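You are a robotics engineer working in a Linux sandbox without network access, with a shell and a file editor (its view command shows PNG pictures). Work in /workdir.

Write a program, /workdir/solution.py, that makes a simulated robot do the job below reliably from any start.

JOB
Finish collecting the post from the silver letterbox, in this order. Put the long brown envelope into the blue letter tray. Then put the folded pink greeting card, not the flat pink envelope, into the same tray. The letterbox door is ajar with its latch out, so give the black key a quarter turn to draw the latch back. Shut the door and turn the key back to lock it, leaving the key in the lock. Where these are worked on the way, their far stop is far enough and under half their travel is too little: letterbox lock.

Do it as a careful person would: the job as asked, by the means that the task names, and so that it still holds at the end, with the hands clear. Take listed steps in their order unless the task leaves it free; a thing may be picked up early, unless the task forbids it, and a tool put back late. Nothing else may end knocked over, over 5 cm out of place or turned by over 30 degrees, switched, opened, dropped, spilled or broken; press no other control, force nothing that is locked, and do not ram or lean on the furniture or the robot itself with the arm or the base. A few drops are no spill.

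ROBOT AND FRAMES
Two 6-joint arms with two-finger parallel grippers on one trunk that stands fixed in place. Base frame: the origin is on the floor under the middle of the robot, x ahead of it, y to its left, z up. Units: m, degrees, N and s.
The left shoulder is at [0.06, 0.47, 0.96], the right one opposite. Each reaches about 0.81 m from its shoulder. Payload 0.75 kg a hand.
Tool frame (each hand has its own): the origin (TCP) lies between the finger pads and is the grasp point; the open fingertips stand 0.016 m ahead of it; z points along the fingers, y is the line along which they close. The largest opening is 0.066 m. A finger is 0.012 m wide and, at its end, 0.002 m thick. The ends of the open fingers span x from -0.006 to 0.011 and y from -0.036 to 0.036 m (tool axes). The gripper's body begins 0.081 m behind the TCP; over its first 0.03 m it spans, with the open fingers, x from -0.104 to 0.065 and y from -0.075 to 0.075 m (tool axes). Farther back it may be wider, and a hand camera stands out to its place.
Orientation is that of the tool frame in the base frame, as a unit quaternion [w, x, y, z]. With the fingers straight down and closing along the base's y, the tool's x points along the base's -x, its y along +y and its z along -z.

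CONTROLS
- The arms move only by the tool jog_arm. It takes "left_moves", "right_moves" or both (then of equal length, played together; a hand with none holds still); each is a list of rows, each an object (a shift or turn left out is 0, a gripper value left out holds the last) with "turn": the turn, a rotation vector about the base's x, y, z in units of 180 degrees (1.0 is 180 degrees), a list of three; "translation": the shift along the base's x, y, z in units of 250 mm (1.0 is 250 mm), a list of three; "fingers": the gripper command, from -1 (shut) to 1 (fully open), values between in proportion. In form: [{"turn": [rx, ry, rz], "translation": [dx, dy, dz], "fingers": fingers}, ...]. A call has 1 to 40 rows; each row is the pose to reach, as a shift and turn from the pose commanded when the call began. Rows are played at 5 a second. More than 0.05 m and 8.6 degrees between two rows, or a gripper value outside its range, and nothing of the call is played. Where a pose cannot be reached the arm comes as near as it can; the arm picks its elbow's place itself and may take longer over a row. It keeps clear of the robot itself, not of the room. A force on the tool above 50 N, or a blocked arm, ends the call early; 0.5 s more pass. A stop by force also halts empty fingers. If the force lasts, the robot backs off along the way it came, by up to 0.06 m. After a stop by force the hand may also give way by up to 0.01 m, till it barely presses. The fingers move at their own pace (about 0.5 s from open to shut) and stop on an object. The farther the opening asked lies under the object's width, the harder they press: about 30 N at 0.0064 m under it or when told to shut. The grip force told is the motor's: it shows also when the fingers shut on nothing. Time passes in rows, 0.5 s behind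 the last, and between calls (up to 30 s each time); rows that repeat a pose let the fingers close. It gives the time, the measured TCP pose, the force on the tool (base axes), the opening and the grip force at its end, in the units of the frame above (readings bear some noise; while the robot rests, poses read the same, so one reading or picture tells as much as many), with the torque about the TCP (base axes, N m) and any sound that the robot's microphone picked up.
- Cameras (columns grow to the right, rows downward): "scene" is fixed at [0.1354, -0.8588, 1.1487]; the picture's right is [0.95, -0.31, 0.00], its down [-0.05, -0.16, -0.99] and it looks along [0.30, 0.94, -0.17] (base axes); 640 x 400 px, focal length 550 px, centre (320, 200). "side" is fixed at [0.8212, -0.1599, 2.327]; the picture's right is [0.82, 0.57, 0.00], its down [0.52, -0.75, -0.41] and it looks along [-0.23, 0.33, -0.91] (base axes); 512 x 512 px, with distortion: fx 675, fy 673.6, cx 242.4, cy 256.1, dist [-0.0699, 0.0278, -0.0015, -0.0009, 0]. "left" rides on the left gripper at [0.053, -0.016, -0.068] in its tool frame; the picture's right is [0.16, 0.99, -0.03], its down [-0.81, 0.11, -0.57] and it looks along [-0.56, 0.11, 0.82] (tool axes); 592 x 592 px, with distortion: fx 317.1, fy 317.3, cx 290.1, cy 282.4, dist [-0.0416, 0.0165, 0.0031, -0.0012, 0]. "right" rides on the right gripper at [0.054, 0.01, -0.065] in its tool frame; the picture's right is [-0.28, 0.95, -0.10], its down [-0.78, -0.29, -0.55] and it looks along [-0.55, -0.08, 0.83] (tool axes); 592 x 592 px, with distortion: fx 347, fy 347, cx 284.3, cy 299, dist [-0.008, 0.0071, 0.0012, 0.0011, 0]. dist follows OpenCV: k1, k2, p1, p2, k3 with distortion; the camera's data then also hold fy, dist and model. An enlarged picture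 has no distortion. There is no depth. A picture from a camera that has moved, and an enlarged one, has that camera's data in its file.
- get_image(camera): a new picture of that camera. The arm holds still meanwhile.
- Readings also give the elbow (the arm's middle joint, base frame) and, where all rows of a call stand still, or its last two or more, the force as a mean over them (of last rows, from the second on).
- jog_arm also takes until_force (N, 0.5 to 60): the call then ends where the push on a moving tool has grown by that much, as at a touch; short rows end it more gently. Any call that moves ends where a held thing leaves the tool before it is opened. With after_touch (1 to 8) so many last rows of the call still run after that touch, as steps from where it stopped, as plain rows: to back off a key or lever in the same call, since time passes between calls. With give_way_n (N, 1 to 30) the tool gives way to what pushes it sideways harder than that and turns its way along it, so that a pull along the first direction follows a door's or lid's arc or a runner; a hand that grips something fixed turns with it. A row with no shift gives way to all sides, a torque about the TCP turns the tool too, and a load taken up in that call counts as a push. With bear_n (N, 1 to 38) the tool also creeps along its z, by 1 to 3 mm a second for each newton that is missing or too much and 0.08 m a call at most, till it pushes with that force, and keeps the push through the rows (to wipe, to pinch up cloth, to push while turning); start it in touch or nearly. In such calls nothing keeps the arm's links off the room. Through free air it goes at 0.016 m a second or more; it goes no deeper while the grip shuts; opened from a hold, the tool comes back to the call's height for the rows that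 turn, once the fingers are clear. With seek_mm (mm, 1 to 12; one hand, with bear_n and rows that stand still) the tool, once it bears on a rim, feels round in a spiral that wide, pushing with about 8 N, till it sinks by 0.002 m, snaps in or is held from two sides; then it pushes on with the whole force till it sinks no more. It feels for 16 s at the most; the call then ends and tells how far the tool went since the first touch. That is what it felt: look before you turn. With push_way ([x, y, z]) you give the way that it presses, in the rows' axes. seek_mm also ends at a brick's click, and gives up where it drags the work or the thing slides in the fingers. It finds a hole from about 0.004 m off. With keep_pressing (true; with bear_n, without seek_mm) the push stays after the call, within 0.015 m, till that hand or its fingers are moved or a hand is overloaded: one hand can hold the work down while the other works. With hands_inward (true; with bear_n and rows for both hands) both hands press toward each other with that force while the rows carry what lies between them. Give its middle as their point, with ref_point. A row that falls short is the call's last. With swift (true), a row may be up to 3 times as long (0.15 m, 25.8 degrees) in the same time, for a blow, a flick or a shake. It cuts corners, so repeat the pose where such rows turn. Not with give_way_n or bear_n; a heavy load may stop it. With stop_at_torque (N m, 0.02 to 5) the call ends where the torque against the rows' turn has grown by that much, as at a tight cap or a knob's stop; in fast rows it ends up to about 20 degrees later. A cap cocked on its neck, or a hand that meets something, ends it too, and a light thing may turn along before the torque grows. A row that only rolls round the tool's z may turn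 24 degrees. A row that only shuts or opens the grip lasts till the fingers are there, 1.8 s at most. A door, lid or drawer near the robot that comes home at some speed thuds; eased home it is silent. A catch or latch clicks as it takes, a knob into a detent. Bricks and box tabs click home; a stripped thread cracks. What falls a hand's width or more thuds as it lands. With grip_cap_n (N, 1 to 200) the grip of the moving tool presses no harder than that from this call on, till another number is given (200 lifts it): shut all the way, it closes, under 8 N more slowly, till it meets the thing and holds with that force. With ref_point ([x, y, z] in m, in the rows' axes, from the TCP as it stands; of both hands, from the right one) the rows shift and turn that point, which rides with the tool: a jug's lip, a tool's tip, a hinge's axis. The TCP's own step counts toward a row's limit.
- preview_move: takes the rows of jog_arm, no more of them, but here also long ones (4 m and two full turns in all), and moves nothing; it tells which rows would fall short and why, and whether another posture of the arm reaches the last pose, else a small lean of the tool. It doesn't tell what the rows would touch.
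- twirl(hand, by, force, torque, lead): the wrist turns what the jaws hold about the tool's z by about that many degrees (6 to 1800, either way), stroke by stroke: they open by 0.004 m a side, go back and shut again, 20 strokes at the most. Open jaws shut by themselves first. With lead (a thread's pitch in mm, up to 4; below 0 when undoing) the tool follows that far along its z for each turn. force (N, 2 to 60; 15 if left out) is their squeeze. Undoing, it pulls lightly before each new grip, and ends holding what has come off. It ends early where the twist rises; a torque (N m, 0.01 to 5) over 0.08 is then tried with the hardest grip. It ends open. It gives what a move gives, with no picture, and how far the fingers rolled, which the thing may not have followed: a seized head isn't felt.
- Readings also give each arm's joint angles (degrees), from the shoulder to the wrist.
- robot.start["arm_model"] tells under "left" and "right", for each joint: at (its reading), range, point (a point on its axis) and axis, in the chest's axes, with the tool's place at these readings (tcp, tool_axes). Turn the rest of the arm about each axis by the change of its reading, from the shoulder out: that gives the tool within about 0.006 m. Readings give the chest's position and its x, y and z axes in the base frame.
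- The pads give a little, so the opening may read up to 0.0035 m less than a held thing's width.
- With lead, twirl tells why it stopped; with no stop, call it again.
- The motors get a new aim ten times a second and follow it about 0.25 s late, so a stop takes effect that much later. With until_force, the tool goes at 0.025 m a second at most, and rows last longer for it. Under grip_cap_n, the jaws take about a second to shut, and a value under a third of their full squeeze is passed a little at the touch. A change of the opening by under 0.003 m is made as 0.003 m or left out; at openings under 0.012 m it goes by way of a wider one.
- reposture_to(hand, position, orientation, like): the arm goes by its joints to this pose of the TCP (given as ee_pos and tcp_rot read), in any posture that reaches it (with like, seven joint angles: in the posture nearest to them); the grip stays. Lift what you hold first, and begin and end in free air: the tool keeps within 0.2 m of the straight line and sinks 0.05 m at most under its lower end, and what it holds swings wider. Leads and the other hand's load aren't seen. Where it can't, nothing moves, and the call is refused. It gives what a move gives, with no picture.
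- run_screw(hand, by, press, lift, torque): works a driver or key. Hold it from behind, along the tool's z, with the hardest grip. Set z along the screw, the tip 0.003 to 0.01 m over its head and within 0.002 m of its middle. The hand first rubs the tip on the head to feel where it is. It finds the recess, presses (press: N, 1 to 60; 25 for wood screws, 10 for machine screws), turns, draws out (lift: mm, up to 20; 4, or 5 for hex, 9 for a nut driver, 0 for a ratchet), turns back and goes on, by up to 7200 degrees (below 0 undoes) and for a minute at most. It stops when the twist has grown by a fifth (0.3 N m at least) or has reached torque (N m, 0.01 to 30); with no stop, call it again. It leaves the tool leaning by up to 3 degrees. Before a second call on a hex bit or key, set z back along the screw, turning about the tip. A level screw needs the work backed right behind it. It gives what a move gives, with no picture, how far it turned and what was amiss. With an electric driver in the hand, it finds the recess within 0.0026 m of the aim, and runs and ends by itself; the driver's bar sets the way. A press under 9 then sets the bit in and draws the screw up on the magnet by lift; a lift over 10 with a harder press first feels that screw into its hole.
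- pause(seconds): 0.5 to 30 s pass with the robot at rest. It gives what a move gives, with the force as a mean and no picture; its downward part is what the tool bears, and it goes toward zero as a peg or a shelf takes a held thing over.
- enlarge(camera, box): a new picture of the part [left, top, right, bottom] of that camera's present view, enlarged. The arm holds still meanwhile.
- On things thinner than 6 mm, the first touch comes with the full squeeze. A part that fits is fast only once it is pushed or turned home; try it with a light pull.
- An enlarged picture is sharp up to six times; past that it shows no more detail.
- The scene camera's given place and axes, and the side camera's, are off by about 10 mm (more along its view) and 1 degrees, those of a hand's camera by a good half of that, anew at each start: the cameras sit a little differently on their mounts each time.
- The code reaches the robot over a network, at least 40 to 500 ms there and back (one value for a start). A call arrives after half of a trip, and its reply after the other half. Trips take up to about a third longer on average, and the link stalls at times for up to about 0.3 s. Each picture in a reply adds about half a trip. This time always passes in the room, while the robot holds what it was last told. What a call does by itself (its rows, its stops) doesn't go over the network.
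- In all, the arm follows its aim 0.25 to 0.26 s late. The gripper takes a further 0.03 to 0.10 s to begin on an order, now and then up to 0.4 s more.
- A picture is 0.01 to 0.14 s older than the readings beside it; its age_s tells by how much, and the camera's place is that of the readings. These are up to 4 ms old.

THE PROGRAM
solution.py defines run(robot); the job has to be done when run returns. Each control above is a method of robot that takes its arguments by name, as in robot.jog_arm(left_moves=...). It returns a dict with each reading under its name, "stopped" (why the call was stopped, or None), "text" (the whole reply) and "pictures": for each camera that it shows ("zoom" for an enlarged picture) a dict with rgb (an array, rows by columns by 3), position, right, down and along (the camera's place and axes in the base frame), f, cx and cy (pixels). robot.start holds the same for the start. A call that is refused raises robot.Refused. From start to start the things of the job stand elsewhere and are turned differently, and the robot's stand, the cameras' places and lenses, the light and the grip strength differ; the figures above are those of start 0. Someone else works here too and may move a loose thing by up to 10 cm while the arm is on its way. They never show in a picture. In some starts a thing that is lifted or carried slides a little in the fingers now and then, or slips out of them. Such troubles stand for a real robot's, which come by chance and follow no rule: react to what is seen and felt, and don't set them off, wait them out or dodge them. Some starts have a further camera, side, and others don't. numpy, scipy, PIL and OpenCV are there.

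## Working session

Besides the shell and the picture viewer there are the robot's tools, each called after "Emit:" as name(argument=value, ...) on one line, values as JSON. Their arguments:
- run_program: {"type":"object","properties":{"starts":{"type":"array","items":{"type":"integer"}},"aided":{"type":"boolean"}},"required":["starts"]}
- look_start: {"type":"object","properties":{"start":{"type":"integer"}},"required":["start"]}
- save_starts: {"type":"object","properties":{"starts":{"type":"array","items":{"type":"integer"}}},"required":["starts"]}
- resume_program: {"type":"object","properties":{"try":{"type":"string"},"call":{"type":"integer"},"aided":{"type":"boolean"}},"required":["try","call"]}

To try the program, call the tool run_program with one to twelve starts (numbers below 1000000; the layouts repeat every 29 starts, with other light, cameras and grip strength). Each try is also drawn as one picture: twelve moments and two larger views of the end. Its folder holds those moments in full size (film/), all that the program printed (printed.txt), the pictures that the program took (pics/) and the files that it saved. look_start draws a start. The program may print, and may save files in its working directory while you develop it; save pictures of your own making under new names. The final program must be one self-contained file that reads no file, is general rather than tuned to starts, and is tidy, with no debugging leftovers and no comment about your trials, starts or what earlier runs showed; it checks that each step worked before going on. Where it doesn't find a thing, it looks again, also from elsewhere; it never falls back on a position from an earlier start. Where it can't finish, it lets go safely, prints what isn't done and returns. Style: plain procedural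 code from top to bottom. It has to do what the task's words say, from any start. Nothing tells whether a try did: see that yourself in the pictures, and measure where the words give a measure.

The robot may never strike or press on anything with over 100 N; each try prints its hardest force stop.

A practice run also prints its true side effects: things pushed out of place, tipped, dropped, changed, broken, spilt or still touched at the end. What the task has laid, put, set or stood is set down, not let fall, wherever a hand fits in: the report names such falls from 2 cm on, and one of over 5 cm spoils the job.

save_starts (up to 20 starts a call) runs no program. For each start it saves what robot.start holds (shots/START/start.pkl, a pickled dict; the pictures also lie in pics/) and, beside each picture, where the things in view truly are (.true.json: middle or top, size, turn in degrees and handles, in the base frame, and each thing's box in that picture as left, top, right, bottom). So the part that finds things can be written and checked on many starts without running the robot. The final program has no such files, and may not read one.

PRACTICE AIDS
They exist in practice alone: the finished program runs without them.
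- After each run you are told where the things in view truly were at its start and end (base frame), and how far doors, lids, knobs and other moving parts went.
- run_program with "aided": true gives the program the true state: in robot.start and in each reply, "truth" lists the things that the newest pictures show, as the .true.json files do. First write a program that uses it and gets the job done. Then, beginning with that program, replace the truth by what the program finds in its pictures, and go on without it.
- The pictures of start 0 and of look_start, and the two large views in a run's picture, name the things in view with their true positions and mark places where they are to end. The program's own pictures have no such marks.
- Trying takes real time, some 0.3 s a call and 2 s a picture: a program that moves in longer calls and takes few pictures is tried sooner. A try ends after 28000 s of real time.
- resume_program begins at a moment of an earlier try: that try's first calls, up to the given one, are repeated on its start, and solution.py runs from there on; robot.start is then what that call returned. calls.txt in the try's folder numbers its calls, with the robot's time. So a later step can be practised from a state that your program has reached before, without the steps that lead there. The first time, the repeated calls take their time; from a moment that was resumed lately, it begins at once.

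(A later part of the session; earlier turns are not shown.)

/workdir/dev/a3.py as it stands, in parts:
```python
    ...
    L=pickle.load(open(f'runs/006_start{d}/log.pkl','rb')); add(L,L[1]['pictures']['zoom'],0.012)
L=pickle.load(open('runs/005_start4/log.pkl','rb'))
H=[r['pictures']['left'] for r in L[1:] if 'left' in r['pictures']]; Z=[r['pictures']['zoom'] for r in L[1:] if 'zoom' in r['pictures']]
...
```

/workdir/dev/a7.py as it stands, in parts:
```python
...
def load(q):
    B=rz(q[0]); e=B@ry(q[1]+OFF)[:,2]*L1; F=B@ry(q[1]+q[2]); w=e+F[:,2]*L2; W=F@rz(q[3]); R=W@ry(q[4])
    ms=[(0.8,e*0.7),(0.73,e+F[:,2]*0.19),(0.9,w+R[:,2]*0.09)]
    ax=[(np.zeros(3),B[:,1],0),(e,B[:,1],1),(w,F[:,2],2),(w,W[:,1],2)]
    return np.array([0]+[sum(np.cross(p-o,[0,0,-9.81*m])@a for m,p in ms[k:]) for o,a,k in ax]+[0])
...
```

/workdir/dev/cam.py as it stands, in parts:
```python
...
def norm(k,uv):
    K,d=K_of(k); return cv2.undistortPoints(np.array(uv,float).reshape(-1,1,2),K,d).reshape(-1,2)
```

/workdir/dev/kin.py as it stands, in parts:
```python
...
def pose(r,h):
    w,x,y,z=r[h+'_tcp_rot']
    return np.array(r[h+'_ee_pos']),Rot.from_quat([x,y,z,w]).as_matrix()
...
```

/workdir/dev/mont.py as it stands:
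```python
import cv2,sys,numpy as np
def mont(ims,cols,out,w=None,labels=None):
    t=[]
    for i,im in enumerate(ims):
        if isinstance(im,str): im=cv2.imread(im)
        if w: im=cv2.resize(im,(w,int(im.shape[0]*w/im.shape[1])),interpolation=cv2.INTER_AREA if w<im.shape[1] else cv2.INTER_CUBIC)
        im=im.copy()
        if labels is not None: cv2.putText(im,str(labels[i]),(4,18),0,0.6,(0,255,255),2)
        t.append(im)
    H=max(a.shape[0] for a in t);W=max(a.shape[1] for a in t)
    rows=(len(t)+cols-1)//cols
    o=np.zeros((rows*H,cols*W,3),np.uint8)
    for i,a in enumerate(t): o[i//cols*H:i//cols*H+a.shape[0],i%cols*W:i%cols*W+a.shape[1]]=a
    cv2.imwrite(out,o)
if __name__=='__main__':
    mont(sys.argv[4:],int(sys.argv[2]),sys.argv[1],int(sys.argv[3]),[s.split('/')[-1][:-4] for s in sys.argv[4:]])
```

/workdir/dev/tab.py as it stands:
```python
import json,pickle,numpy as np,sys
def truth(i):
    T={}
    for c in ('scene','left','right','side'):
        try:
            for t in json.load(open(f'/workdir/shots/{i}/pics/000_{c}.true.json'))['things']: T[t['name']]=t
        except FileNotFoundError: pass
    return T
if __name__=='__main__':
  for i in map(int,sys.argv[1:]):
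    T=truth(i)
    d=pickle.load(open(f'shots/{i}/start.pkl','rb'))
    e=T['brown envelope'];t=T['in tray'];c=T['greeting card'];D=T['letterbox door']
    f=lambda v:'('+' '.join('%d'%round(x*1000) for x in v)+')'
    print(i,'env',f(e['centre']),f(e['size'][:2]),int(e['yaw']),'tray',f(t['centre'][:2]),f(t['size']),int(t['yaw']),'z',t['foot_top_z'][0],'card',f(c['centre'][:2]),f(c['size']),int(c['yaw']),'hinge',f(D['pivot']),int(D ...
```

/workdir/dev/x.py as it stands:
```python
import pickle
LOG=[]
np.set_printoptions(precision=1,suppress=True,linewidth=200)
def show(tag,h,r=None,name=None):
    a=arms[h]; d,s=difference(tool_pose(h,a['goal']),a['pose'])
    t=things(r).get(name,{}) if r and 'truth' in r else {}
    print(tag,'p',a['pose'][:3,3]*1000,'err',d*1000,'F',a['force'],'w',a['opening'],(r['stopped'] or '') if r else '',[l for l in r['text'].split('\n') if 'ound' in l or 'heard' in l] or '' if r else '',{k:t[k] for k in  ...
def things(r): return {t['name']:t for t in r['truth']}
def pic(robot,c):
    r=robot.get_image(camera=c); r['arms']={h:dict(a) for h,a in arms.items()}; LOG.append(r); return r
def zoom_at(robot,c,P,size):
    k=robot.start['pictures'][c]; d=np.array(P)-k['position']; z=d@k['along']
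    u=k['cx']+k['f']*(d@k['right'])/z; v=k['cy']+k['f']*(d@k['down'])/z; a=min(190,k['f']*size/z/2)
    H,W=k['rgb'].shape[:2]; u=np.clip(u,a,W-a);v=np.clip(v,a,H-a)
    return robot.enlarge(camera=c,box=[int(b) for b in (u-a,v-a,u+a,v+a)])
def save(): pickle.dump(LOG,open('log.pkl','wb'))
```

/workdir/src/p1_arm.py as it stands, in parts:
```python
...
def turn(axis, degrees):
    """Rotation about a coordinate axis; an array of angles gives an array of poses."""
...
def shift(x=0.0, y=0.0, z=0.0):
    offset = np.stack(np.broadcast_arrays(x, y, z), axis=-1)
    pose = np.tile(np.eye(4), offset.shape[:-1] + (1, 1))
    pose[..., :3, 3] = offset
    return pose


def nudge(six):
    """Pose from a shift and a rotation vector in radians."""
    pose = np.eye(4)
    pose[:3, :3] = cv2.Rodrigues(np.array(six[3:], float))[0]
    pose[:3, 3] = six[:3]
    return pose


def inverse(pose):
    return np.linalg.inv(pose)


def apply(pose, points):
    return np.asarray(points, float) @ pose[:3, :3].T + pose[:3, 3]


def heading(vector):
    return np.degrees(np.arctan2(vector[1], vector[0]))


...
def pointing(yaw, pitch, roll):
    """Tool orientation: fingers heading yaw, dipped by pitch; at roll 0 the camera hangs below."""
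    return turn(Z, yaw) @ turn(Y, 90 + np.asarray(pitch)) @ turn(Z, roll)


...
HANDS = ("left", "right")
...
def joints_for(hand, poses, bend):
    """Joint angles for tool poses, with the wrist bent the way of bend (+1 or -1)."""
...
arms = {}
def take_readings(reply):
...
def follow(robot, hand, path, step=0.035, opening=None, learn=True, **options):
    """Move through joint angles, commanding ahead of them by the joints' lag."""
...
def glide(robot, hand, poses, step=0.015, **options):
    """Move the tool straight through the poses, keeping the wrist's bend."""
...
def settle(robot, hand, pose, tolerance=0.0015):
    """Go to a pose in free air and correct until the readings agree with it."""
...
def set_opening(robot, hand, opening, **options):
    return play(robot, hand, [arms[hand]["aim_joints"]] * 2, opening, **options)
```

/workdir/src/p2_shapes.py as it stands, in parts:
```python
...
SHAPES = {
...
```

View /workdir/tmp/a.png

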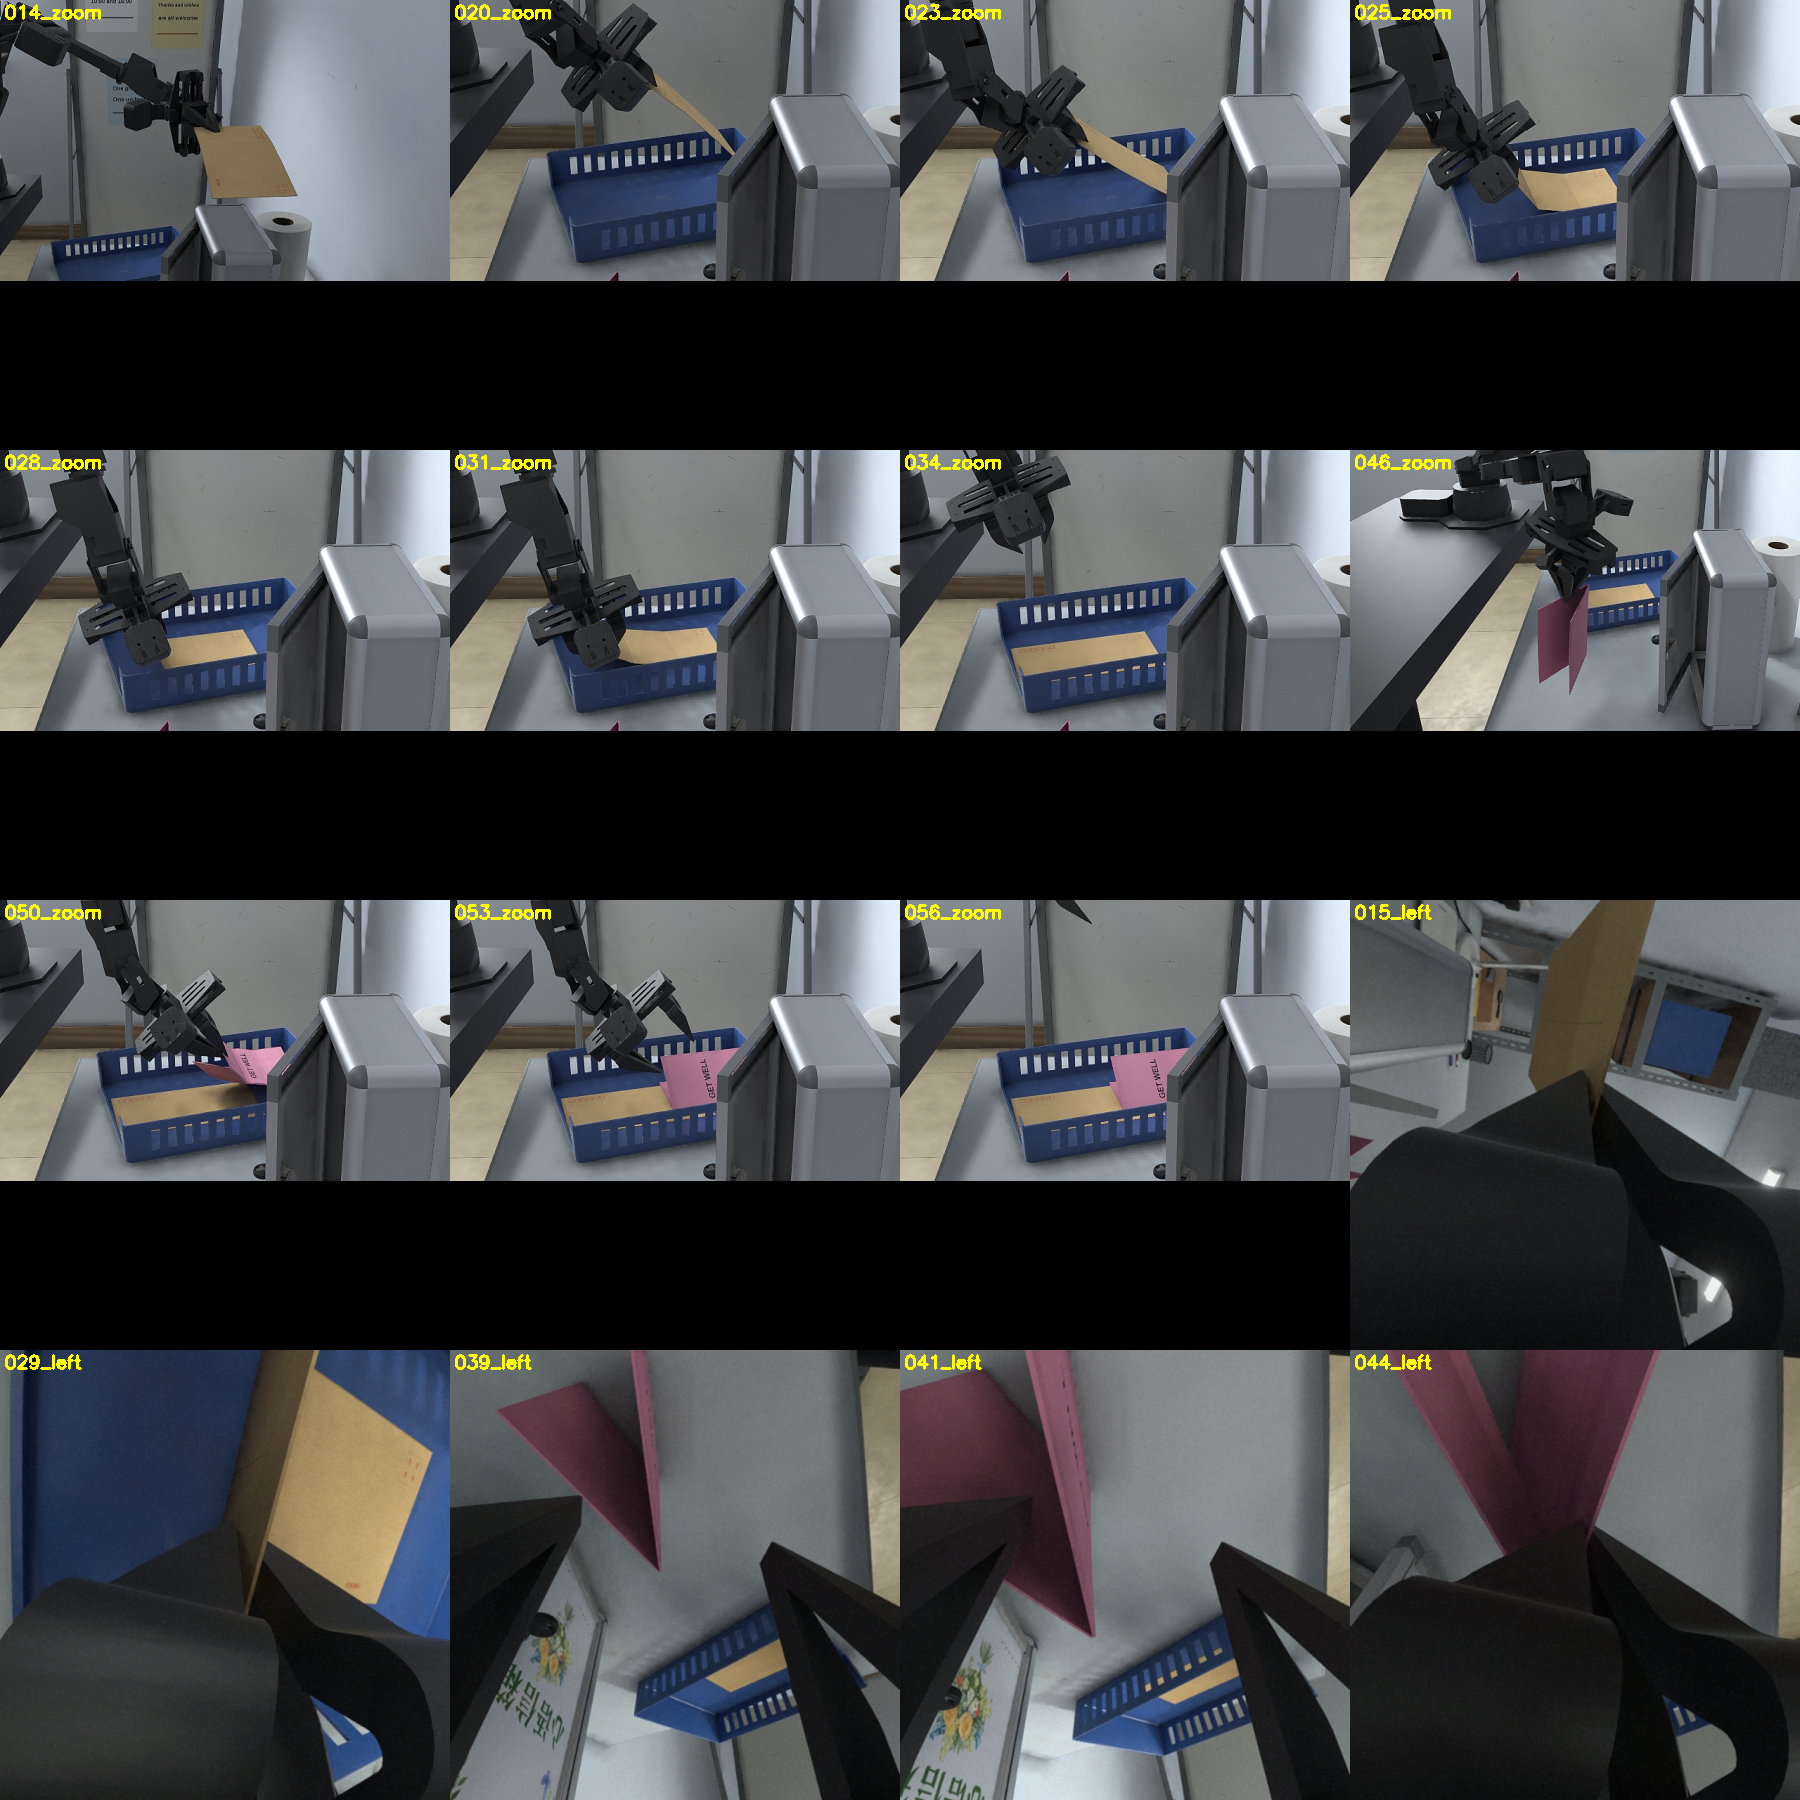

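```bash
cd /workdir
python3 - <<'E'
txt=open('/workdir/tmp/print.txt').read().split('\n')[:56]
src='''
# ---------------------------------------------------------------- shapes
# Sizes are nominal; the cameras measure the factor scene["scale"] that they are multiplied by.

BOX_HEIGHT = 0.28
BOX_HALF = np.array([0.048, 0.103, 0.14])  # x runs into the box, y towards the hinge
BOX_HINGE = np.array([-0.0428, 0.0823, -0.003])  # from the box's middle, level with the lock
ENVELOPE_LENGTH, ENVELOPE_WIDTH = 0.22, 0.115
TRAY_LENGTH, TRAY_WIDTH, TRAY_HEIGHT = 0.3305, 0.2445, 0.062
CARD_HEIGHT, CARD_WIDTH, CARD_SPREAD = 0.1415, 0.1015, 15.5

# The door's frame has its origin where the lock's axis meets the panel; x runs into the box.
DOOR_HINGE = np.array([0.002, 0.1388, 0.0])
KEY_BOW = np.array([-0.015, 0.0, 0.0])

# The picture on the door, by how much blue light its inks take: leaves, lettering and a bouquet.
PRINT_CELL, PRINT_LEFT, PRINT_TOP, PRINT_SHADES = 0.003, 0.126, 0.0945, " .:-=+*#%@"
DOOR_PRINT = """
'''+'\n'.join(txt)+'''
"""


def box_corners(low, high):
    return np.array(list(itertools.product(*zip(low, high))))


def wall(start, end, height):
    return np.array([[*start, 0], [*end, 0], [*end, height], [*start, height]])


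def tray_parts():
    """Floor and walls; the side towards +x is low between two corner stubs."""
    x, y = TRAY_LENGTH / 2, TRAY_WIDTH / 2
    rim = [(x, y - 0.025), (x, y), (-x, y), (-x, -y), (x, -y), (x, 0.025 - y)]
    walls = [wall(a, b, TRAY_HEIGHT) for a, b in zip(rim, rim[1:])]
    return walls + [box_corners((-x, -y, 0), (x, y, 0.01))]


def card_parts():
    """Two leaves standing on their lower edges; they open towards +x."""
    x, y = CARD_WIDTH * turn(Z, CARD_SPREAD)[:2, 0]
    return [wall((-x / 2, 0), (x / 2, side * y), CARD_HEIGHT) for side in (-1, 1)]


def finger_parts(opening, whole=False):
    """The fingers' tips, or the whole fingers, in the tool frame."""
    points = [(-2.6, 0, 16), (7.3, 0, 16), (-2.6, 1.5, 16), (7.3, 1.5, 16),
              (-14.7, 3.2, -20), (12, 3.2, -20), (-12, 16.6, -20), (14.8, 16.6, -20)]
    if whole:
        points += [(-32, 4, -70), (-32, 36, -70), (22, 4, -55), (22, 34, -50)]
    points = np.array(points) / 1000 + [0, opening / 2, 0]
    return [points, points * [1, -1, 1]]


# Each shape is a list of convex parts, given by their corners.
SHAPES = {
    "envelope": [box_corners((-ENVELOPE_WIDTH / 2, -ENVELOPE_LENGTH / 2, 0),
                             (ENVELOPE_WIDTH / 2, ENVELOPE_LENGTH / 2, 0))[::2]],
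    "tray": tray_parts(),
    "card": card_parts(),
}

'''
open('/workdir/src/p2_shapes.py','w').write(src)
E
cat > src/p3_see.py <<'E'

# ---------------------------------------------------------------- pictures

scene = {"scale": 1.0}
mounts = {hand: np.eye(4) for hand in HANDS}  # each hand camera's true place, from its given one

# Middle of the hue, its range to either side, and the least saturation.
COLOURS = {"envelope": (38, 13, 0.36), "tray": (222, 24, 0.38), "card": (340, 21, 0.22)}


def make_view(picture, camera):
    """An undistorted picture with its camera's data."""
    rgb = np.ascontiguousarray(picture["rgb"], np.uint8)
    lens = np.array([[picture["f"], 0, picture["cx"]],
                     [0, picture.get("fy", picture["f"]), picture["cy"]], [0, 0, 1]])
    bend = np.array(picture.get("dist", np.zeros(5)), float)
    maps = cv2.initUndistortRectifyMap(lens, bend, None, lens, rgb.shape[1::-1], cv2.CV_32FC1)
    given = shift(*picture["position"])
    axes = np.transpose([picture["right"], picture["down"], picture["along"]])
    given[:3, :3] = Rotation.from_matrix(axes).as_matrix()
    view = {"camera": camera, "lens": lens, "given": given, "pose": given,
            "rgb": cv2.remap(rgb, *maps, cv2.INTER_LINEAR, borderMode=cv2.BORDER_REPLICATE),
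            "border": cv2.remap(np.ones(rgb.shape[:2], np.uint8), *maps, cv2.INTER_NEAREST) == 0}
    view["smooth"] = cv2.GaussianBlur(view["rgb"].astype(np.float32), (0, 0), 0.9)
    view["blind"] = view["border"]
    if camera in HANDS:
        arm = arms[camera]
        view.update(tool=arm["pose"], joints=arm["joints"], opening=arm["opening"])
        mount_view(view)
    return view


def mount_view(view):
    """Put a hand's view at its camera's true place and blank out the fingers."""
    view["pose"] = view["given"] @ mounts[view["camera"]]
    fingers = silhouette(view, view["tool"], finger_parts(view["opening"], whole=True))
    view["blind"] = view["border"] | grow(fingers, 4)


def take_view(robot, camera):
    return make_view(robot.get_image(camera=camera)["pictures"][camera], camera)


def project(view, points):
    seen = (points - view["pose"][:3, 3]) @ view["pose"][:3, :3]
    lens = view["lens"]
    return seen[..., :2] / np.maximum(seen[..., 2:], 0.004) * lens[[0, 1], [0, 1]] + lens[:2, 2]


def rays(view, pixels):
    pixels = np.atleast_2d(pixels)
    return np.c_[pixels, np.ones(len(pixels))] @ inverse(view["lens"]).T @ view["pose"][:3, :3].T


def sample(image, pixels, outside=0.0):
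    """Image values at a two-dimensional array of pixel positions."""
    return cv2.remap(image.astype(np.float32, copy=False), np.clip(pixels, -9, 9999).astype(np.float32),
                     None, cv2.INTER_LINEAR, borderValue=outside)


def grow(mask, pixels):
    disc = cv2.getStructuringElement(cv2.MORPH_ELLIPSE, (2 * pixels + 1,) * 2)
    return cv2.dilate(mask.astype(np.uint8), disc) > 0


def silhouette(view, pose, parts):
    mask = np.zeros(view["rgb"].shape[:2], np.uint8)
    for part in parts:
        pixels = np.clip(project(view, apply(pose, part)), -20000, 20000)
        cv2.fillPoly(mask, [cv2.convexHull(np.round(pixels).astype(np.int32))], 1)
    return mask > 0


def outline(view, pose, parts, spacing=8):
    """Points of a shape that lie on its outline in the view, with the outward normals there."""
    pixels = [project(view, apply(pose, part)).astype(np.float32) for part in parts]
    hulls = [cv2.convexHull(corners, returnPoints=False).ravel() for corners in pixels]
    points, normals = [], []
    for part, corners, hull in zip(parts, pixels, hulls):
        for a, b in zip(hull, np.roll(hull, -1)):
            edge = corners[b] - corners[a]
            length = np.hypot(*edge)
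            if length < 5:
                continue
            normal = np.array([edge[1], -edge[0]]) / length
            count = int(np.clip(length / spacing, 2, 20))
            on_edge = np.linspace(part[a], part[b], count + 2)[1:-1]
            for point, beside in zip(on_edge, project(view, apply(pose, on_edge)) + 2 * normal):
                beside = (float(beside[0]), float(beside[1]))
                if all(cv2.pointPolygonTest(c[h], beside, False) < 0 for c, h in zip(pixels, hulls)):
                    points.append(point)
                    normals.append(normal)
    return np.reshape(points, (-1, 3)), np.reshape(normals, (-1, 2))


def edge_misses(view, pose, match):
    """Pixels by which matched points miss their edges."""
    points, pixels, normals = match
    return ((project(view, apply(pose, points)) - pixels) * normals).sum(axis=1)


def soften(misses, knee=1.0):
    """Residuals whose squares grow only slowly for outliers."""
    return np.sign(misses) * knee * np.sqrt(np.log1p((misses / knee) ** 2))


def calibrate_mount(views):
    """Find a hand camera's true place from the outline of its open fingers."""
    view = dict(views[0], pose=views[0]["given"])
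    light = np.mean([np.log(v["smooth"].max(axis=2) + 15) for v in views], axis=0)
    tips = finger_parts(view["opening"])
    spread = np.array([0.005] * 3 + [0.008] * 3)

    def fingers_at(error):
        return view["given"] @ inverse(view["given"] @ nudge(error * spread)) @ view["tool"]

    def refine(error):
        for reach in (24, 12, 6, 3, 1.5):
            points, normals = outline(view, fingers_at(error), tips, spacing=5)
            points, normals = points[points[:, 2] > -0.015], normals[points[:, 2] > -0.015]
            across = normals[:, None]
            line = project(view, apply(fingers_at(error), points))[:, None]
            line = line + np.arange(-reach, reach + 0.1, 0.25)[:, None] * across
            rise = sample(light, line + across) - sample(light, line - across)
            match = points, line[range(len(line)), rise.argmax(axis=1)], normals
            weight = np.clip(rise.max(axis=1) / 0.15, 0, 1)
            error = least_squares(lambda e: np.r_[
                weight * soften(edge_misses(view, fingers_at(e), match), reach / 3), 0.7 * e], error).x
        return weight.mean(), error

    seeds = [(0, 0, 0)] + list(itertools.product((-1.5, 1.5), repeat=3))
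    quality, error = max((refine(np.r_[seed, 0, 0, 0.0]) for seed in seeds), key=lambda fit: fit[0])
    mounts[view["camera"]] = nudge(error * spread)
    for each in views:
        mount_view(each)
    return quality


# ---------------------------------------------------------------- the door

def print_template():
    rows = [[PRINT_SHADES.index(cell) for cell in row[1:-1]] for row in DOOR_PRINT.strip().split("\n")]
    return cv2.resize(np.float32(rows) / 12.5, None, fx=2, fy=2, interpolation=cv2.INTER_CUBIC)


def print_points(cells):
    """Door-frame points of template pixels (column, row)."""
    across, down = np.moveaxis((cells + 0.5) * PRINT_CELL / 2, -1, 0)
    return scene["scale"] * np.stack([0 * across, PRINT_LEFT - across, PRINT_TOP - down], axis=-1)


def flatten_door(view, door, size, margin):
    """The door's ink as seen from straight ahead, and where it can be seen."""
    width, height = size[1] + 2 * margin, size[0] + 2 * margin
    cells = np.stack(np.meshgrid(np.arange(3 * width), np.arange(3 * height)), axis=-1)
    pixels = project(view, apply(door, print_points((cells - 1) / 3 - margin)))
    key = scene["scale"] * box_corners((-0.027, -0.013, -0.012), (0, 0.013, 0.012))
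    hidden = view["blind"] | silhouette(view, door, [key])
    blue = cv2.resize(sample(view["rgb"][..., 2], pixels), (width, height), interpolation=cv2.INTER_AREA)
    seen = cv2.resize(sample(hidden, pixels, 1.0), (width, height), interpolation=cv2.INTER_AREA) == 0
    white = cv2.morphologyEx(cv2.blur(blue, (3, 3)) * seen, cv2.MORPH_DILATE, np.ones((37, 37)))
    white = cv2.GaussianBlur(white * seen, (0, 0), 8) / (cv2.GaussianBlur(np.float32(seen), (0, 0), 8) + 1e-6)
    return np.float32(np.clip(1 - blue / (white + 1), 0, 1) * seen), seen


def match_door(view, door, margin):
    """Match the door's print near a guessed pose. Returns the match and its correlation."""
    template = print_template()
    ink, seen = flatten_door(view, door, template.shape, margin)
    weight = np.float32(seen)

    def detail(image, weight, fine):
        near, wide = (cv2.GaussianBlur(image * weight, (0, 0), size)
                      / (cv2.GaussianBlur(weight, (0, 0), size) + 1e-3) for size in (fine, 9))
        return (near - wide) * weight

    blur = 2.0 if margin > 20 else 1.0
    wanted, found = detail(template, np.ones_like(template), 0.8 * blur), detail(ink, weight, blur)
    corner = cv2.minMaxLoc(cv2.matchTemplate(found, wanted, cv2.TM_CCORR))[3]
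    warp = np.float32([[1, 0, corner[0]], [0, 1, corner[1]], [0, 0, 1]])
    try:
        if margin > 20:
            quality, warp[:2] = cv2.findTransformECC(wanted, found, warp[:2].copy(), cv2.MOTION_AFFINE,
                                                     (3, 40, 1e-4), np.uint8(seen), 1)
        else:
            quality, warp = cv2.findTransformECC(wanted, found, warp, cv2.MOTION_HOMOGRAPHY,
                                                 (3, 60, 1e-5), np.uint8(seen), 1)
    except cv2.error:
        return None, 0.0
    cells = 6.0 * np.argwhere(cv2.blur(template, (5, 5))[::6, ::6] > 0.12)[:, ::-1]
    moved = cv2.perspectiveTransform(cells[None], warp)
    visible = sample(seen, moved)[0] > 0.9
    if visible.sum() < 25:
        return None, 0.0
    pixels = project(view, apply(door, print_points(moved[0, visible] - margin)))
    points = print_points(cells[visible])
    return (points.repeat(2, axis=0), pixels.repeat(2, axis=0), np.tile(np.eye(2), (len(points), 1))), quality


def fit_pose(sightings, pose, knee=1.0, height=None):
    """Pose that best explains (view, match) pairs, for a thing that stands about upright."""
    def misses(change):
        moved = pose @ nudge(change)
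        seen = [soften(edge_misses(view, moved, match), knee) / max(knee, 1.5) for view, match in sightings]
        level = 0 if height is None else (moved[2, 3] - height) / 0.012
        return np.r_[np.concatenate(seen), moved[2, :2] / 0.05, level, change[:3] / 0.1, change[5] / 0.5]

    return pose @ nudge(least_squares(misses, np.zeros(6), x_scale=0.01, max_nfev=30).x)


def find_door(view, door):
    """The door's pose, its match and the quality of that match, starting from a guess."""
    for margin in (40, 22, 4, 4):
        match, quality = match_door(view, door, margin)
        if match is None:
            break
        door = fit_pose([(view, match)], door, knee=3.0 if margin > 20 else 1.0)
    return door, match, quality

E
cat > dev/lib.py <<'E'
import glob,pickle,sys,time
sys.path.insert(0,'/workdir/dev')
from mont import mont
from tab import truth
for _f in sorted(glob.glob('/workdir/src/p*.py')): exec(compile(open(_f).read(),_f,'exec'))
np.set_printoptions(precision=1,suppress=True,linewidth=200)
def start(i): return pickle.load(open(f'/workdir/shots/{i}/start.pkl','rb'))
def true_door(T):
    s=T['in tray']['size'][1]/0.3305; D=T['letterbox door']
    yaw=heading(np.array(D['pivot'])-D['handles'][0])-heading(DOOR_HINGE-KEY_BOW)
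    return shift(*D['handles'][0])@turn(Z,yaw)@shift(*(-KEY_BOW*s))
def six(a,b):
    d=inverse(a)@b; return np.r_[d[:3,3]*1000,Rotation.from_matrix(d[:3,:3]).as_rotvec(degrees=True)]
E
cat > dev/a8.py <<'E'
from lib import *
L=pickle.load(open('runs/005_start4/log.pkl','rb')); V=[]
for r in L:
    if 'left_ee_pos' in r: take_readings(r)
    if 'left' in r['pictures']: V.append(make_view(r['pictures']['left'],'left'))
t=time.time(); print(calibrate_mount(V[:3]),six(np.eye(4),mounts['left']),time.time()-t)
for v in V: mount_view(v)
T=truth(4); scene['scale']=1.0125; D=true_door(T)
for v in V:
    t=time.time(); d,m,q=find_door(v,D); print('%.2f'%q,six(D,d),m and edge_misses(v,d,m).std().round(2),'%.1fs'%(time.time()-t))
ims=[]
for v in (V[0],V[2],V[-1]):
    im=v['rgb'][...,::-1].copy(); im[v['blind'],1]+=40; ims.append(im)
mont(ims,3,'tmp/a.png',400)
E
python3 dev/a8.py
```

```text
1.0 [ 1.4 -0.5 -6.2  0.   0.2 -0. ] 0.37407922744750977
0.00 [-0.  0.  0.  0.  0.  0.] None 0.1s
0.95 [ 3.2  8.5 -6.7 -2.7  0.9  1.3] 0.22 0.1s
0.94 [ 6.8 17.7 -4.1 -2.6  1.2  2.3] 0.12 0.1s
0.94 [ 7.1 17.9 -4.  -2.6  1.2  2.4] 0.14 0.1s
0.95 [ 6.3 17.7 -4.2 -2.5  1.1  2.2] 0.09 0.1s
0.95 [ 6.  17.  -4.1 -2.5  1.   2. ] 0.05 0.1s
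0.95 [ 5.  16.  -4.3 -2.4  0.9  1.7] 0.1 0.1s
0.95 [ 4.8 16.  -4.3 -2.4  0.9  1.7] 0.12 0.1s
0.95 [ 5.2 16.2 -4.3 -2.4  0.9  1.8] 0.1 0.1s
0.95 [ 5.6 17.  -4.4 -2.4  0.9  2. ] 0.03 0.1s
0.94 [ 6.6 17.6 -4.1 -2.5  1.1  2.2] 0.1 0.1s
0.92 [ 4.  14.7 -4.1 -2.5  0.8  1.2] 1.23 0.1s
0.93 [ 4.4 14.5 -3.7 -2.6  0.8  1.2] 1.54 0.1s
```

View /workdir/tmp/a.png

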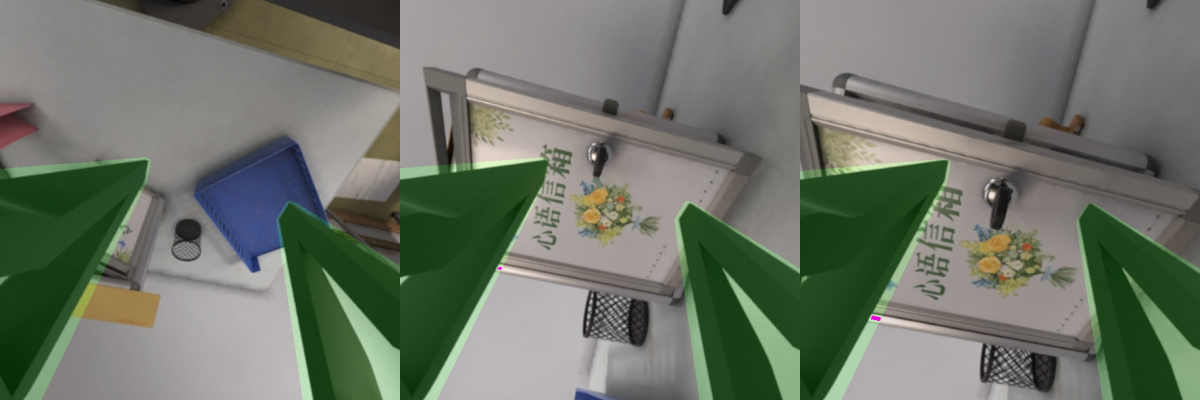

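```bash
cd /workdir && python3 - <<'E'
s=open('src/p3_see.py').read()
s=s.replace("door = fit_pose([(view, match)], door, knee=3.0 if margin > 20 else 1.0)","door = fit_pose([(view, match)], door, knee=50.0, noise=6.0 if margin > 20 else 1.5)")
s=s.replace("def fit_pose(sightings, pose, knee=1.0, height=None):","def fit_pose(sightings, pose, knee, noise, height=None):").replace("/ max(knee, 1.5) for","/ noise for")
open('src/p3_see.py','w').write(s)
E
python3 dev/a8.py | tail -5
cat > dev/e7.py <<'E'
def st(tag,h,r):
    T=things(r); show(tag,h,r); print('     lock',T.get('letterbox lock',{}).get('now'),'door',T['letterbox door']['now'],'box',[T.get('letterbox',{}).get(k) for k in ('centre','yaw','tilt')],'key out',np.linalg.norm(np.array(T['black key']['centre'])-T['letterbox lock']['pivot']).round(4) if 'black key' in T and 'letterbox lock' in T else '','T',r.get(h+'_wrist_torque'))
def run(robot):
    take_readings(robot.start); T=things(robot.start); h='left'
    s=scene['scale']=T['in tray']['size'][1]/0.3305; D=T['letterbox door']
    yaw=heading(np.array(D['pivot'])-D['handles'][0])-heading(DOOR_HINGE-KEY_BOW)
    door=shift(*D['handles'][0])@turn(Z,yaw)@shift(*(-KEY_BOW*s))
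    V=[make_view(robot.start['pictures'][h],h)]
    def at(door,back=0,twist=0,swing=0):
        return door@shift(*DOOR_HINGE*s)@turn(Z,swing)@shift(*-DOOR_HINGE*s)@turn(X,twist)@shift(*KEY_BOW*s)@pointing(0,0,-90)@shift(-0.0025,0,-0.013-back)
    follow(robot,h,[joints_for(h,shift(z=0.15)@at(door,0.06),-1)]); show('up',h); print(arms[h]['joints'])
    glide(robot,h,at(door,0.05))
    V.append(take_view(robot,h)); print(calibrate_mount(V))
    door,m,q=find_door(V[-1],door); print(q,door[:3,3]*1000)
    settle(robot,h,at(door,0.02)); door,m,q=find_door(take_view(robot,h),door); print(q,door[:3,3]*1000)
    r=set_opening(robot,h,0.035)
    settle(robot,h,at(door)); show('at',h); door,m,q=find_door(take_view(robot,h),door); print(q,door[:3,3]*1000)
    settle(robot,h,at(door))
    r=set_opening(robot,h,0); st('grip',h,r); pic(robot,h); zoom_at(robot,'side',door[:3,3],0.3)
    for a in (30,60,90):
        r=glide(robot,h,at(door,0,a),learn=False); st(f'turn {a}',h,r)
    pic(robot,h); zoom_at(robot,'side',door[:3,3],0.3)
    for a in (10,20,23,25,27,29):
        r=glide(robot,h,at(door,0,90,a),step=0.006,learn=False); st(f'swing {a}',h,r)
    pic(robot,h); zoom_at(robot,'side',door[:3,3],0.3)
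    r=set_opening(robot,h,0.05); st('open',h,r); pic(robot,h); zoom_at(robot,'side',door[:3,3],0.3)
    r=robot.pause(seconds=3); st('pause',h,r)
    r=set_opening(robot,h,0); st('grip',h,r)
    for a in (60,30,0,-8):
        r=glide(robot,h,at(door,0,a,29),learn=False); st(f'turn {a}',h,r)
    r=set_opening(robot,h,0.066); st('open',h,r)
    r=glide(robot,h,at(door,0.06,0,25)); st('back',h,r)
    pic(robot,h); zoom_at(robot,'side',door[:3,3],0.3); zoom_at(robot,'scene',door[:3,3],0.35)
E
cat src/p1* src/p2* src/p3* dev/x.py dev/e7.py > solution.py
```

```text
0.95 [ 5.1 16.1 -4.3 -2.3  0.9  1.7] 0.11 0.1s
0.95 [ 5.5 17.  -4.4 -2.4  0.9  2. ] 0.03 0.1s
0.94 [ 6.5 17.6 -4.1 -2.5  1.1  2.2] 0.09 0.1s
0.91 [ 1.5 13.1 -4.6 -1.7 -0.2  0.3] 0.89 0.1s
0.93 [ 1.5 12.2 -4.3 -1.7 -0.2  0.2] 1.14 0.1s
```

Emit:
run_program(starts=[17], aided=true)

```text
start 17: the program ran to its end; ended at 51 s after 41 calls; force stops 0; side effects: key tipped; key was pushed out of place; key was dropped, not set down; letter was dropped, not set down; brown envelope was let fall 15 cm into its place; picture: runs/009_start17/film.png
truly, at the start (base frame, m): brown envelope middle [0.65, 0.167, 1.058], turned -85.0 degrees; in tray middle [0.621, 0.439, 0.784], turned -103.0 degrees; greeting card middle [0.349, -0.098, 0.828], turned -117.0 degrees; letterbox lock middle [0.541, 0.066, 0.9], turned to 0.0 degrees (shut 0.0, open 90.0); letterbox door middle [0.558, 0.135, 0.895], turned to 25.0 degrees (shut 0.0, open 112.0); black key middle [0.528, 0.079, 0.9], turned -20.0 degrees
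truly, at the end (base frame, m): brown envelope middle [0.48, 0.154, 0.751], turned -173.0 degrees; in tray middle [0.621, 0.439, 0.784], turned -103.0 degrees; greeting card middle [0.349, -0.098, 0.828], turned -117.0 degrees; letterbox lock middle [0.622, 0.045, 0.9], turned to 1.7 degrees (shut 0.0, open 90.0); letterbox door middle [0.61, 0.115, 0.895], turned to 21.9 degrees (shut 0.0, open 112.0); black key middle [0.544, 0.056, 0.759], turned -164.0 degrees; letterbox middle [0.685, 0.144, 0.904], turned -65.0 degrees; kitchen roll middle [0.715, -0.14, 0.869], turned 179.0 degrees; rubber stamp middle [0.852, -0.144, 0.791], turned -91.0 degrees
truly, parts that move: letterbox lock turns from 0 (shut) to 90 (open) degrees: 0 at the start, 0 to 4.2 on the way, 1.7 at the end; letterbox door turns from 0 (shut) to 112 (open) degrees: 25 at the start, 6.2 to 25 on the way, 21.9 at the end
7  44.5 916.8] err [ 5.3 -2.  17.3] F [-9.2 15.2 10. ] w 0.0   
     lock 4.2 door 6.2 box [[0.635, 0.129, 0.904], -80.0, 0] key out 0.003 T [0.06, 0.11, -0.23]
swing 23 p [562.   40.8 917.7] err [ 3.7 -3.7 18.3] F [-10.9  16.7   9.7] w 0.0   
     lock 4.1 door 6.2 box [[0.638, 0.129, 0.904], -79.0, 0] key out 0.0022 T [0.07, 0.17, -0.31]
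swing 25 p [567.1  38.1 917.9] err [ 3.5 -5.3 18.6] F [-12.3  16.3   9.8] w 0.0   
     lock 4.1 door 6.2 box [[0.641, 0.128, 0.904], -77.0, 0] key out 0.0032 T [0.06, 0.22, -0.34]
swing 27 p [571.4  36.8 918.4] err [ 2.4 -5.7 19.2] F [-12.9  16.5  10.3] w 0.0   
     lock 4.1 door 6.2 box [[0.644, 0.129, 0.904], -76.0, 0] key out 0.0032 T [-0.03, 0.2, -0.33]
swing 29 p [576.8  35.1 919. ] err [ 2.5 -6.6 19.8] F [-13.3  17.5  10.3] w 0.0   
     lock 4.1 door 6.2 box [[0.647, 0.13, 0.904], -75.0, 0] key out 0.0022 T [-0.01, 0.11, -0.36]
open p [578.9  39.1 917.9] err [ 4.6 -2.6 18.7] F [-10.4  13.9   9.2] w 0.0507   
     lock 4.1 door 6.2 box [[0.646, 0.117, 0.904], -70.0, 0] key out 0.0028 T [-0.1, -0.04, 0.01]
pause p [578.9  39.1 917.9] err [ 4.6 -2.6 18.7] F [-10.4  13.9   9.2] w 0.0507   
     lock 4.1 door 6.2 box [[0.646, 0.117, 0.904], -70.0, 0] key out 0.0028 T [-0.08, -0.02, 0.07]
grip p [577.3  36.2 918.7] err [ 3.  -5.5 19.5] F [-9.   9.4  7.9] w 0.0   
     lock 4.1 door 6.2 box [[0.648, 0.132, 0.904], -74.0, 0] key out 0.003 T [-0.06, -0.04, 0.3]
turn 60 p [577.9  39.8 919.4] err [ 3.7 -3.1 20.6] F [ 5.4 -9.8  9.2] w 0.0   
     lock 4.1 door 6.2 box [[0.649, 0.131, 0.904], -73.0, 0] key out 0.0022 T [0.05, 0.03, -0.04]
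turn 30 p [578.4  41.8 917.7] err [ 4.3 -2.  19.8] F [ 6.2 -8.3  8. ] w 0.0   
     lock 4.1 door 6.2 box [[0.649, 0.128, 0.904], -72.0, 0] key out 0.0022 T [0.1, -0.13, -0.1]
turn 0 p [579.2  43.5 913.4] err [ 5.1 -0.7 16.8] F [ 3.3 -4.8  7.5] w 0.0   
     lock 4.1 door 6.2 box [[0.649, 0.126, 0.904], -71.0, 0] key out 0.0022 T [0.07, -0.27, 0.2]
turn -8 p [579.3  43.4 911.9] err [ 5.2 -0.7 15.6] F [-1.3  1.4  7.4] w 0.0   
     lock 4.1 door 6.2 box [[0.649, 0.126, 0.904], -70.0, 0] key out 0.0028 T [0.05, -0.26, 0.18]
open p [575.3  39.6 905.1] err [ 1.2 -4.5  8.8] F [ 2.1 -5.9  3.5] w 0.0656  ['heard: thud'] 
     lock 1.7 door 22.7 box [[0.685, 0.144, 0.904], -65.0, 0] key out 0.0144 T [0.02, -0.19, 0.28]
back p [508.3  41.8 911.6] err [ 4.7 -3.1 13.7] F [ 11.4 -18.   -9.1] w 0.0656   
     lock 1.7 door 21.9 box [[0.685, 0.144, 0.904], -65.0, 0] key out 0.1545 T [-0.02, 0.39, -0.14]
```

```bash
cd /workdir && D=$(ls -d runs/* | tail -1); head -22 $D/printed.txt; python3 dev/mont.py tmp/a.png 5 360 $(ls $D/pics/*zoom.png | tail -5) $(ls $D/pics/*left.png | tail -n +4 | sed 2d)
```

```text
up p [ 449.5  111.3 1055.5] err [-1.6  1.3  5.5] F [ 3.2 -1.9  6.3] w 0.066   
[-55.6  12.  116.6 -49.4 -51.4 -54.1]
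1.0
0.9419844649258041 [527.9  53.4 898.3]
0.9379617175182834 [528.6  56.1 897. ]
at p [502.5  71.  896.9] err [-0.2  0.8 -0. ] F [-9.6 10.7  6.7] w 0.035   
0.8916905391463608 [528.7  58.  897.3]
grip p [503.5  71.7 897.4] err [ 0.6 -0.6 -0.1] F [-7.1  7.2  4.6] w 0.0048   
     lock -0.0 door 24.7 box [[0.642, 0.134, 0.904], -85.0, 0] key out 0.0032 T [-0.08, -0.09, 0.06]
turn 30 p [505.2  72.5 899.2] err [2.4 0.5 0.4] F [-5.7  7.5  6. ] w 0.0068   
     lock 0.0 door 23.4 box [[0.642, 0.135, 0.905], -85.0, 1] key out 0.0022 T [-0.43, 0.33, 0.03]
turn 60 p [504.4  73.6 904.8] err [2.  2.4 5.1] F [  8.2 -10.4 -10.5] w 0.0109   
     lock 4.2 door 21.5 box [[0.634, 0.135, 0.905], -85.0, 1] key out 0.0022 T [-0.36, -0.11, 0.05]
turn 90 p [503.3  73.2 904.6] err [ 0. -0.  0.] F [ 0.5  0.1 -0.5] w 0.0 stopped in row 2 (left hand): the held thing left the tool; the commanded pose is now the measured one  
     lock 4.2 door 20.9 box [[0.626, 0.132, 0.906], -83.0, 3] key out 0.003 T [0.15, 0.18, -0.18]
swing 10 p [531.6  56.7 914.1] err [ 6.4  0.5 14.2] F [-7.9 14.4  8.5] w 0.0   
     lock 4.2 door 12.9 box [[0.633, 0.132, 0.904], -82.0, 0] key out 0.0022 T [0.08, 0.22, -0.21]
swing 20 p [555.7  44.5 916.8] err [ 5.3 -2.  17.3] F [-9.2 15.2 10. ] w 0.0   
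     lock 4.2 door 6.2 box [[0.635, 0.129, 0.904], -80.0, 0] key out 0.003 T [0.06, 0.11, -0.23]
swing 23 p [562.   40.8 917.7] err [ 3.7 -3.7 18.3] F [-10.9  16.7   9.7] w 0.0   
     lock 4.1 door 6.2 box [[0.638, 0.129, 0.904], -79.0, 0] key out 0.0022 T [0.07, 0.17, -0.31]
swing 25 p [567.1  38.1 917.9] err [ 3.5 -5.3 18.6] F [-12.3  16.3   9.8] w 0.0   
```

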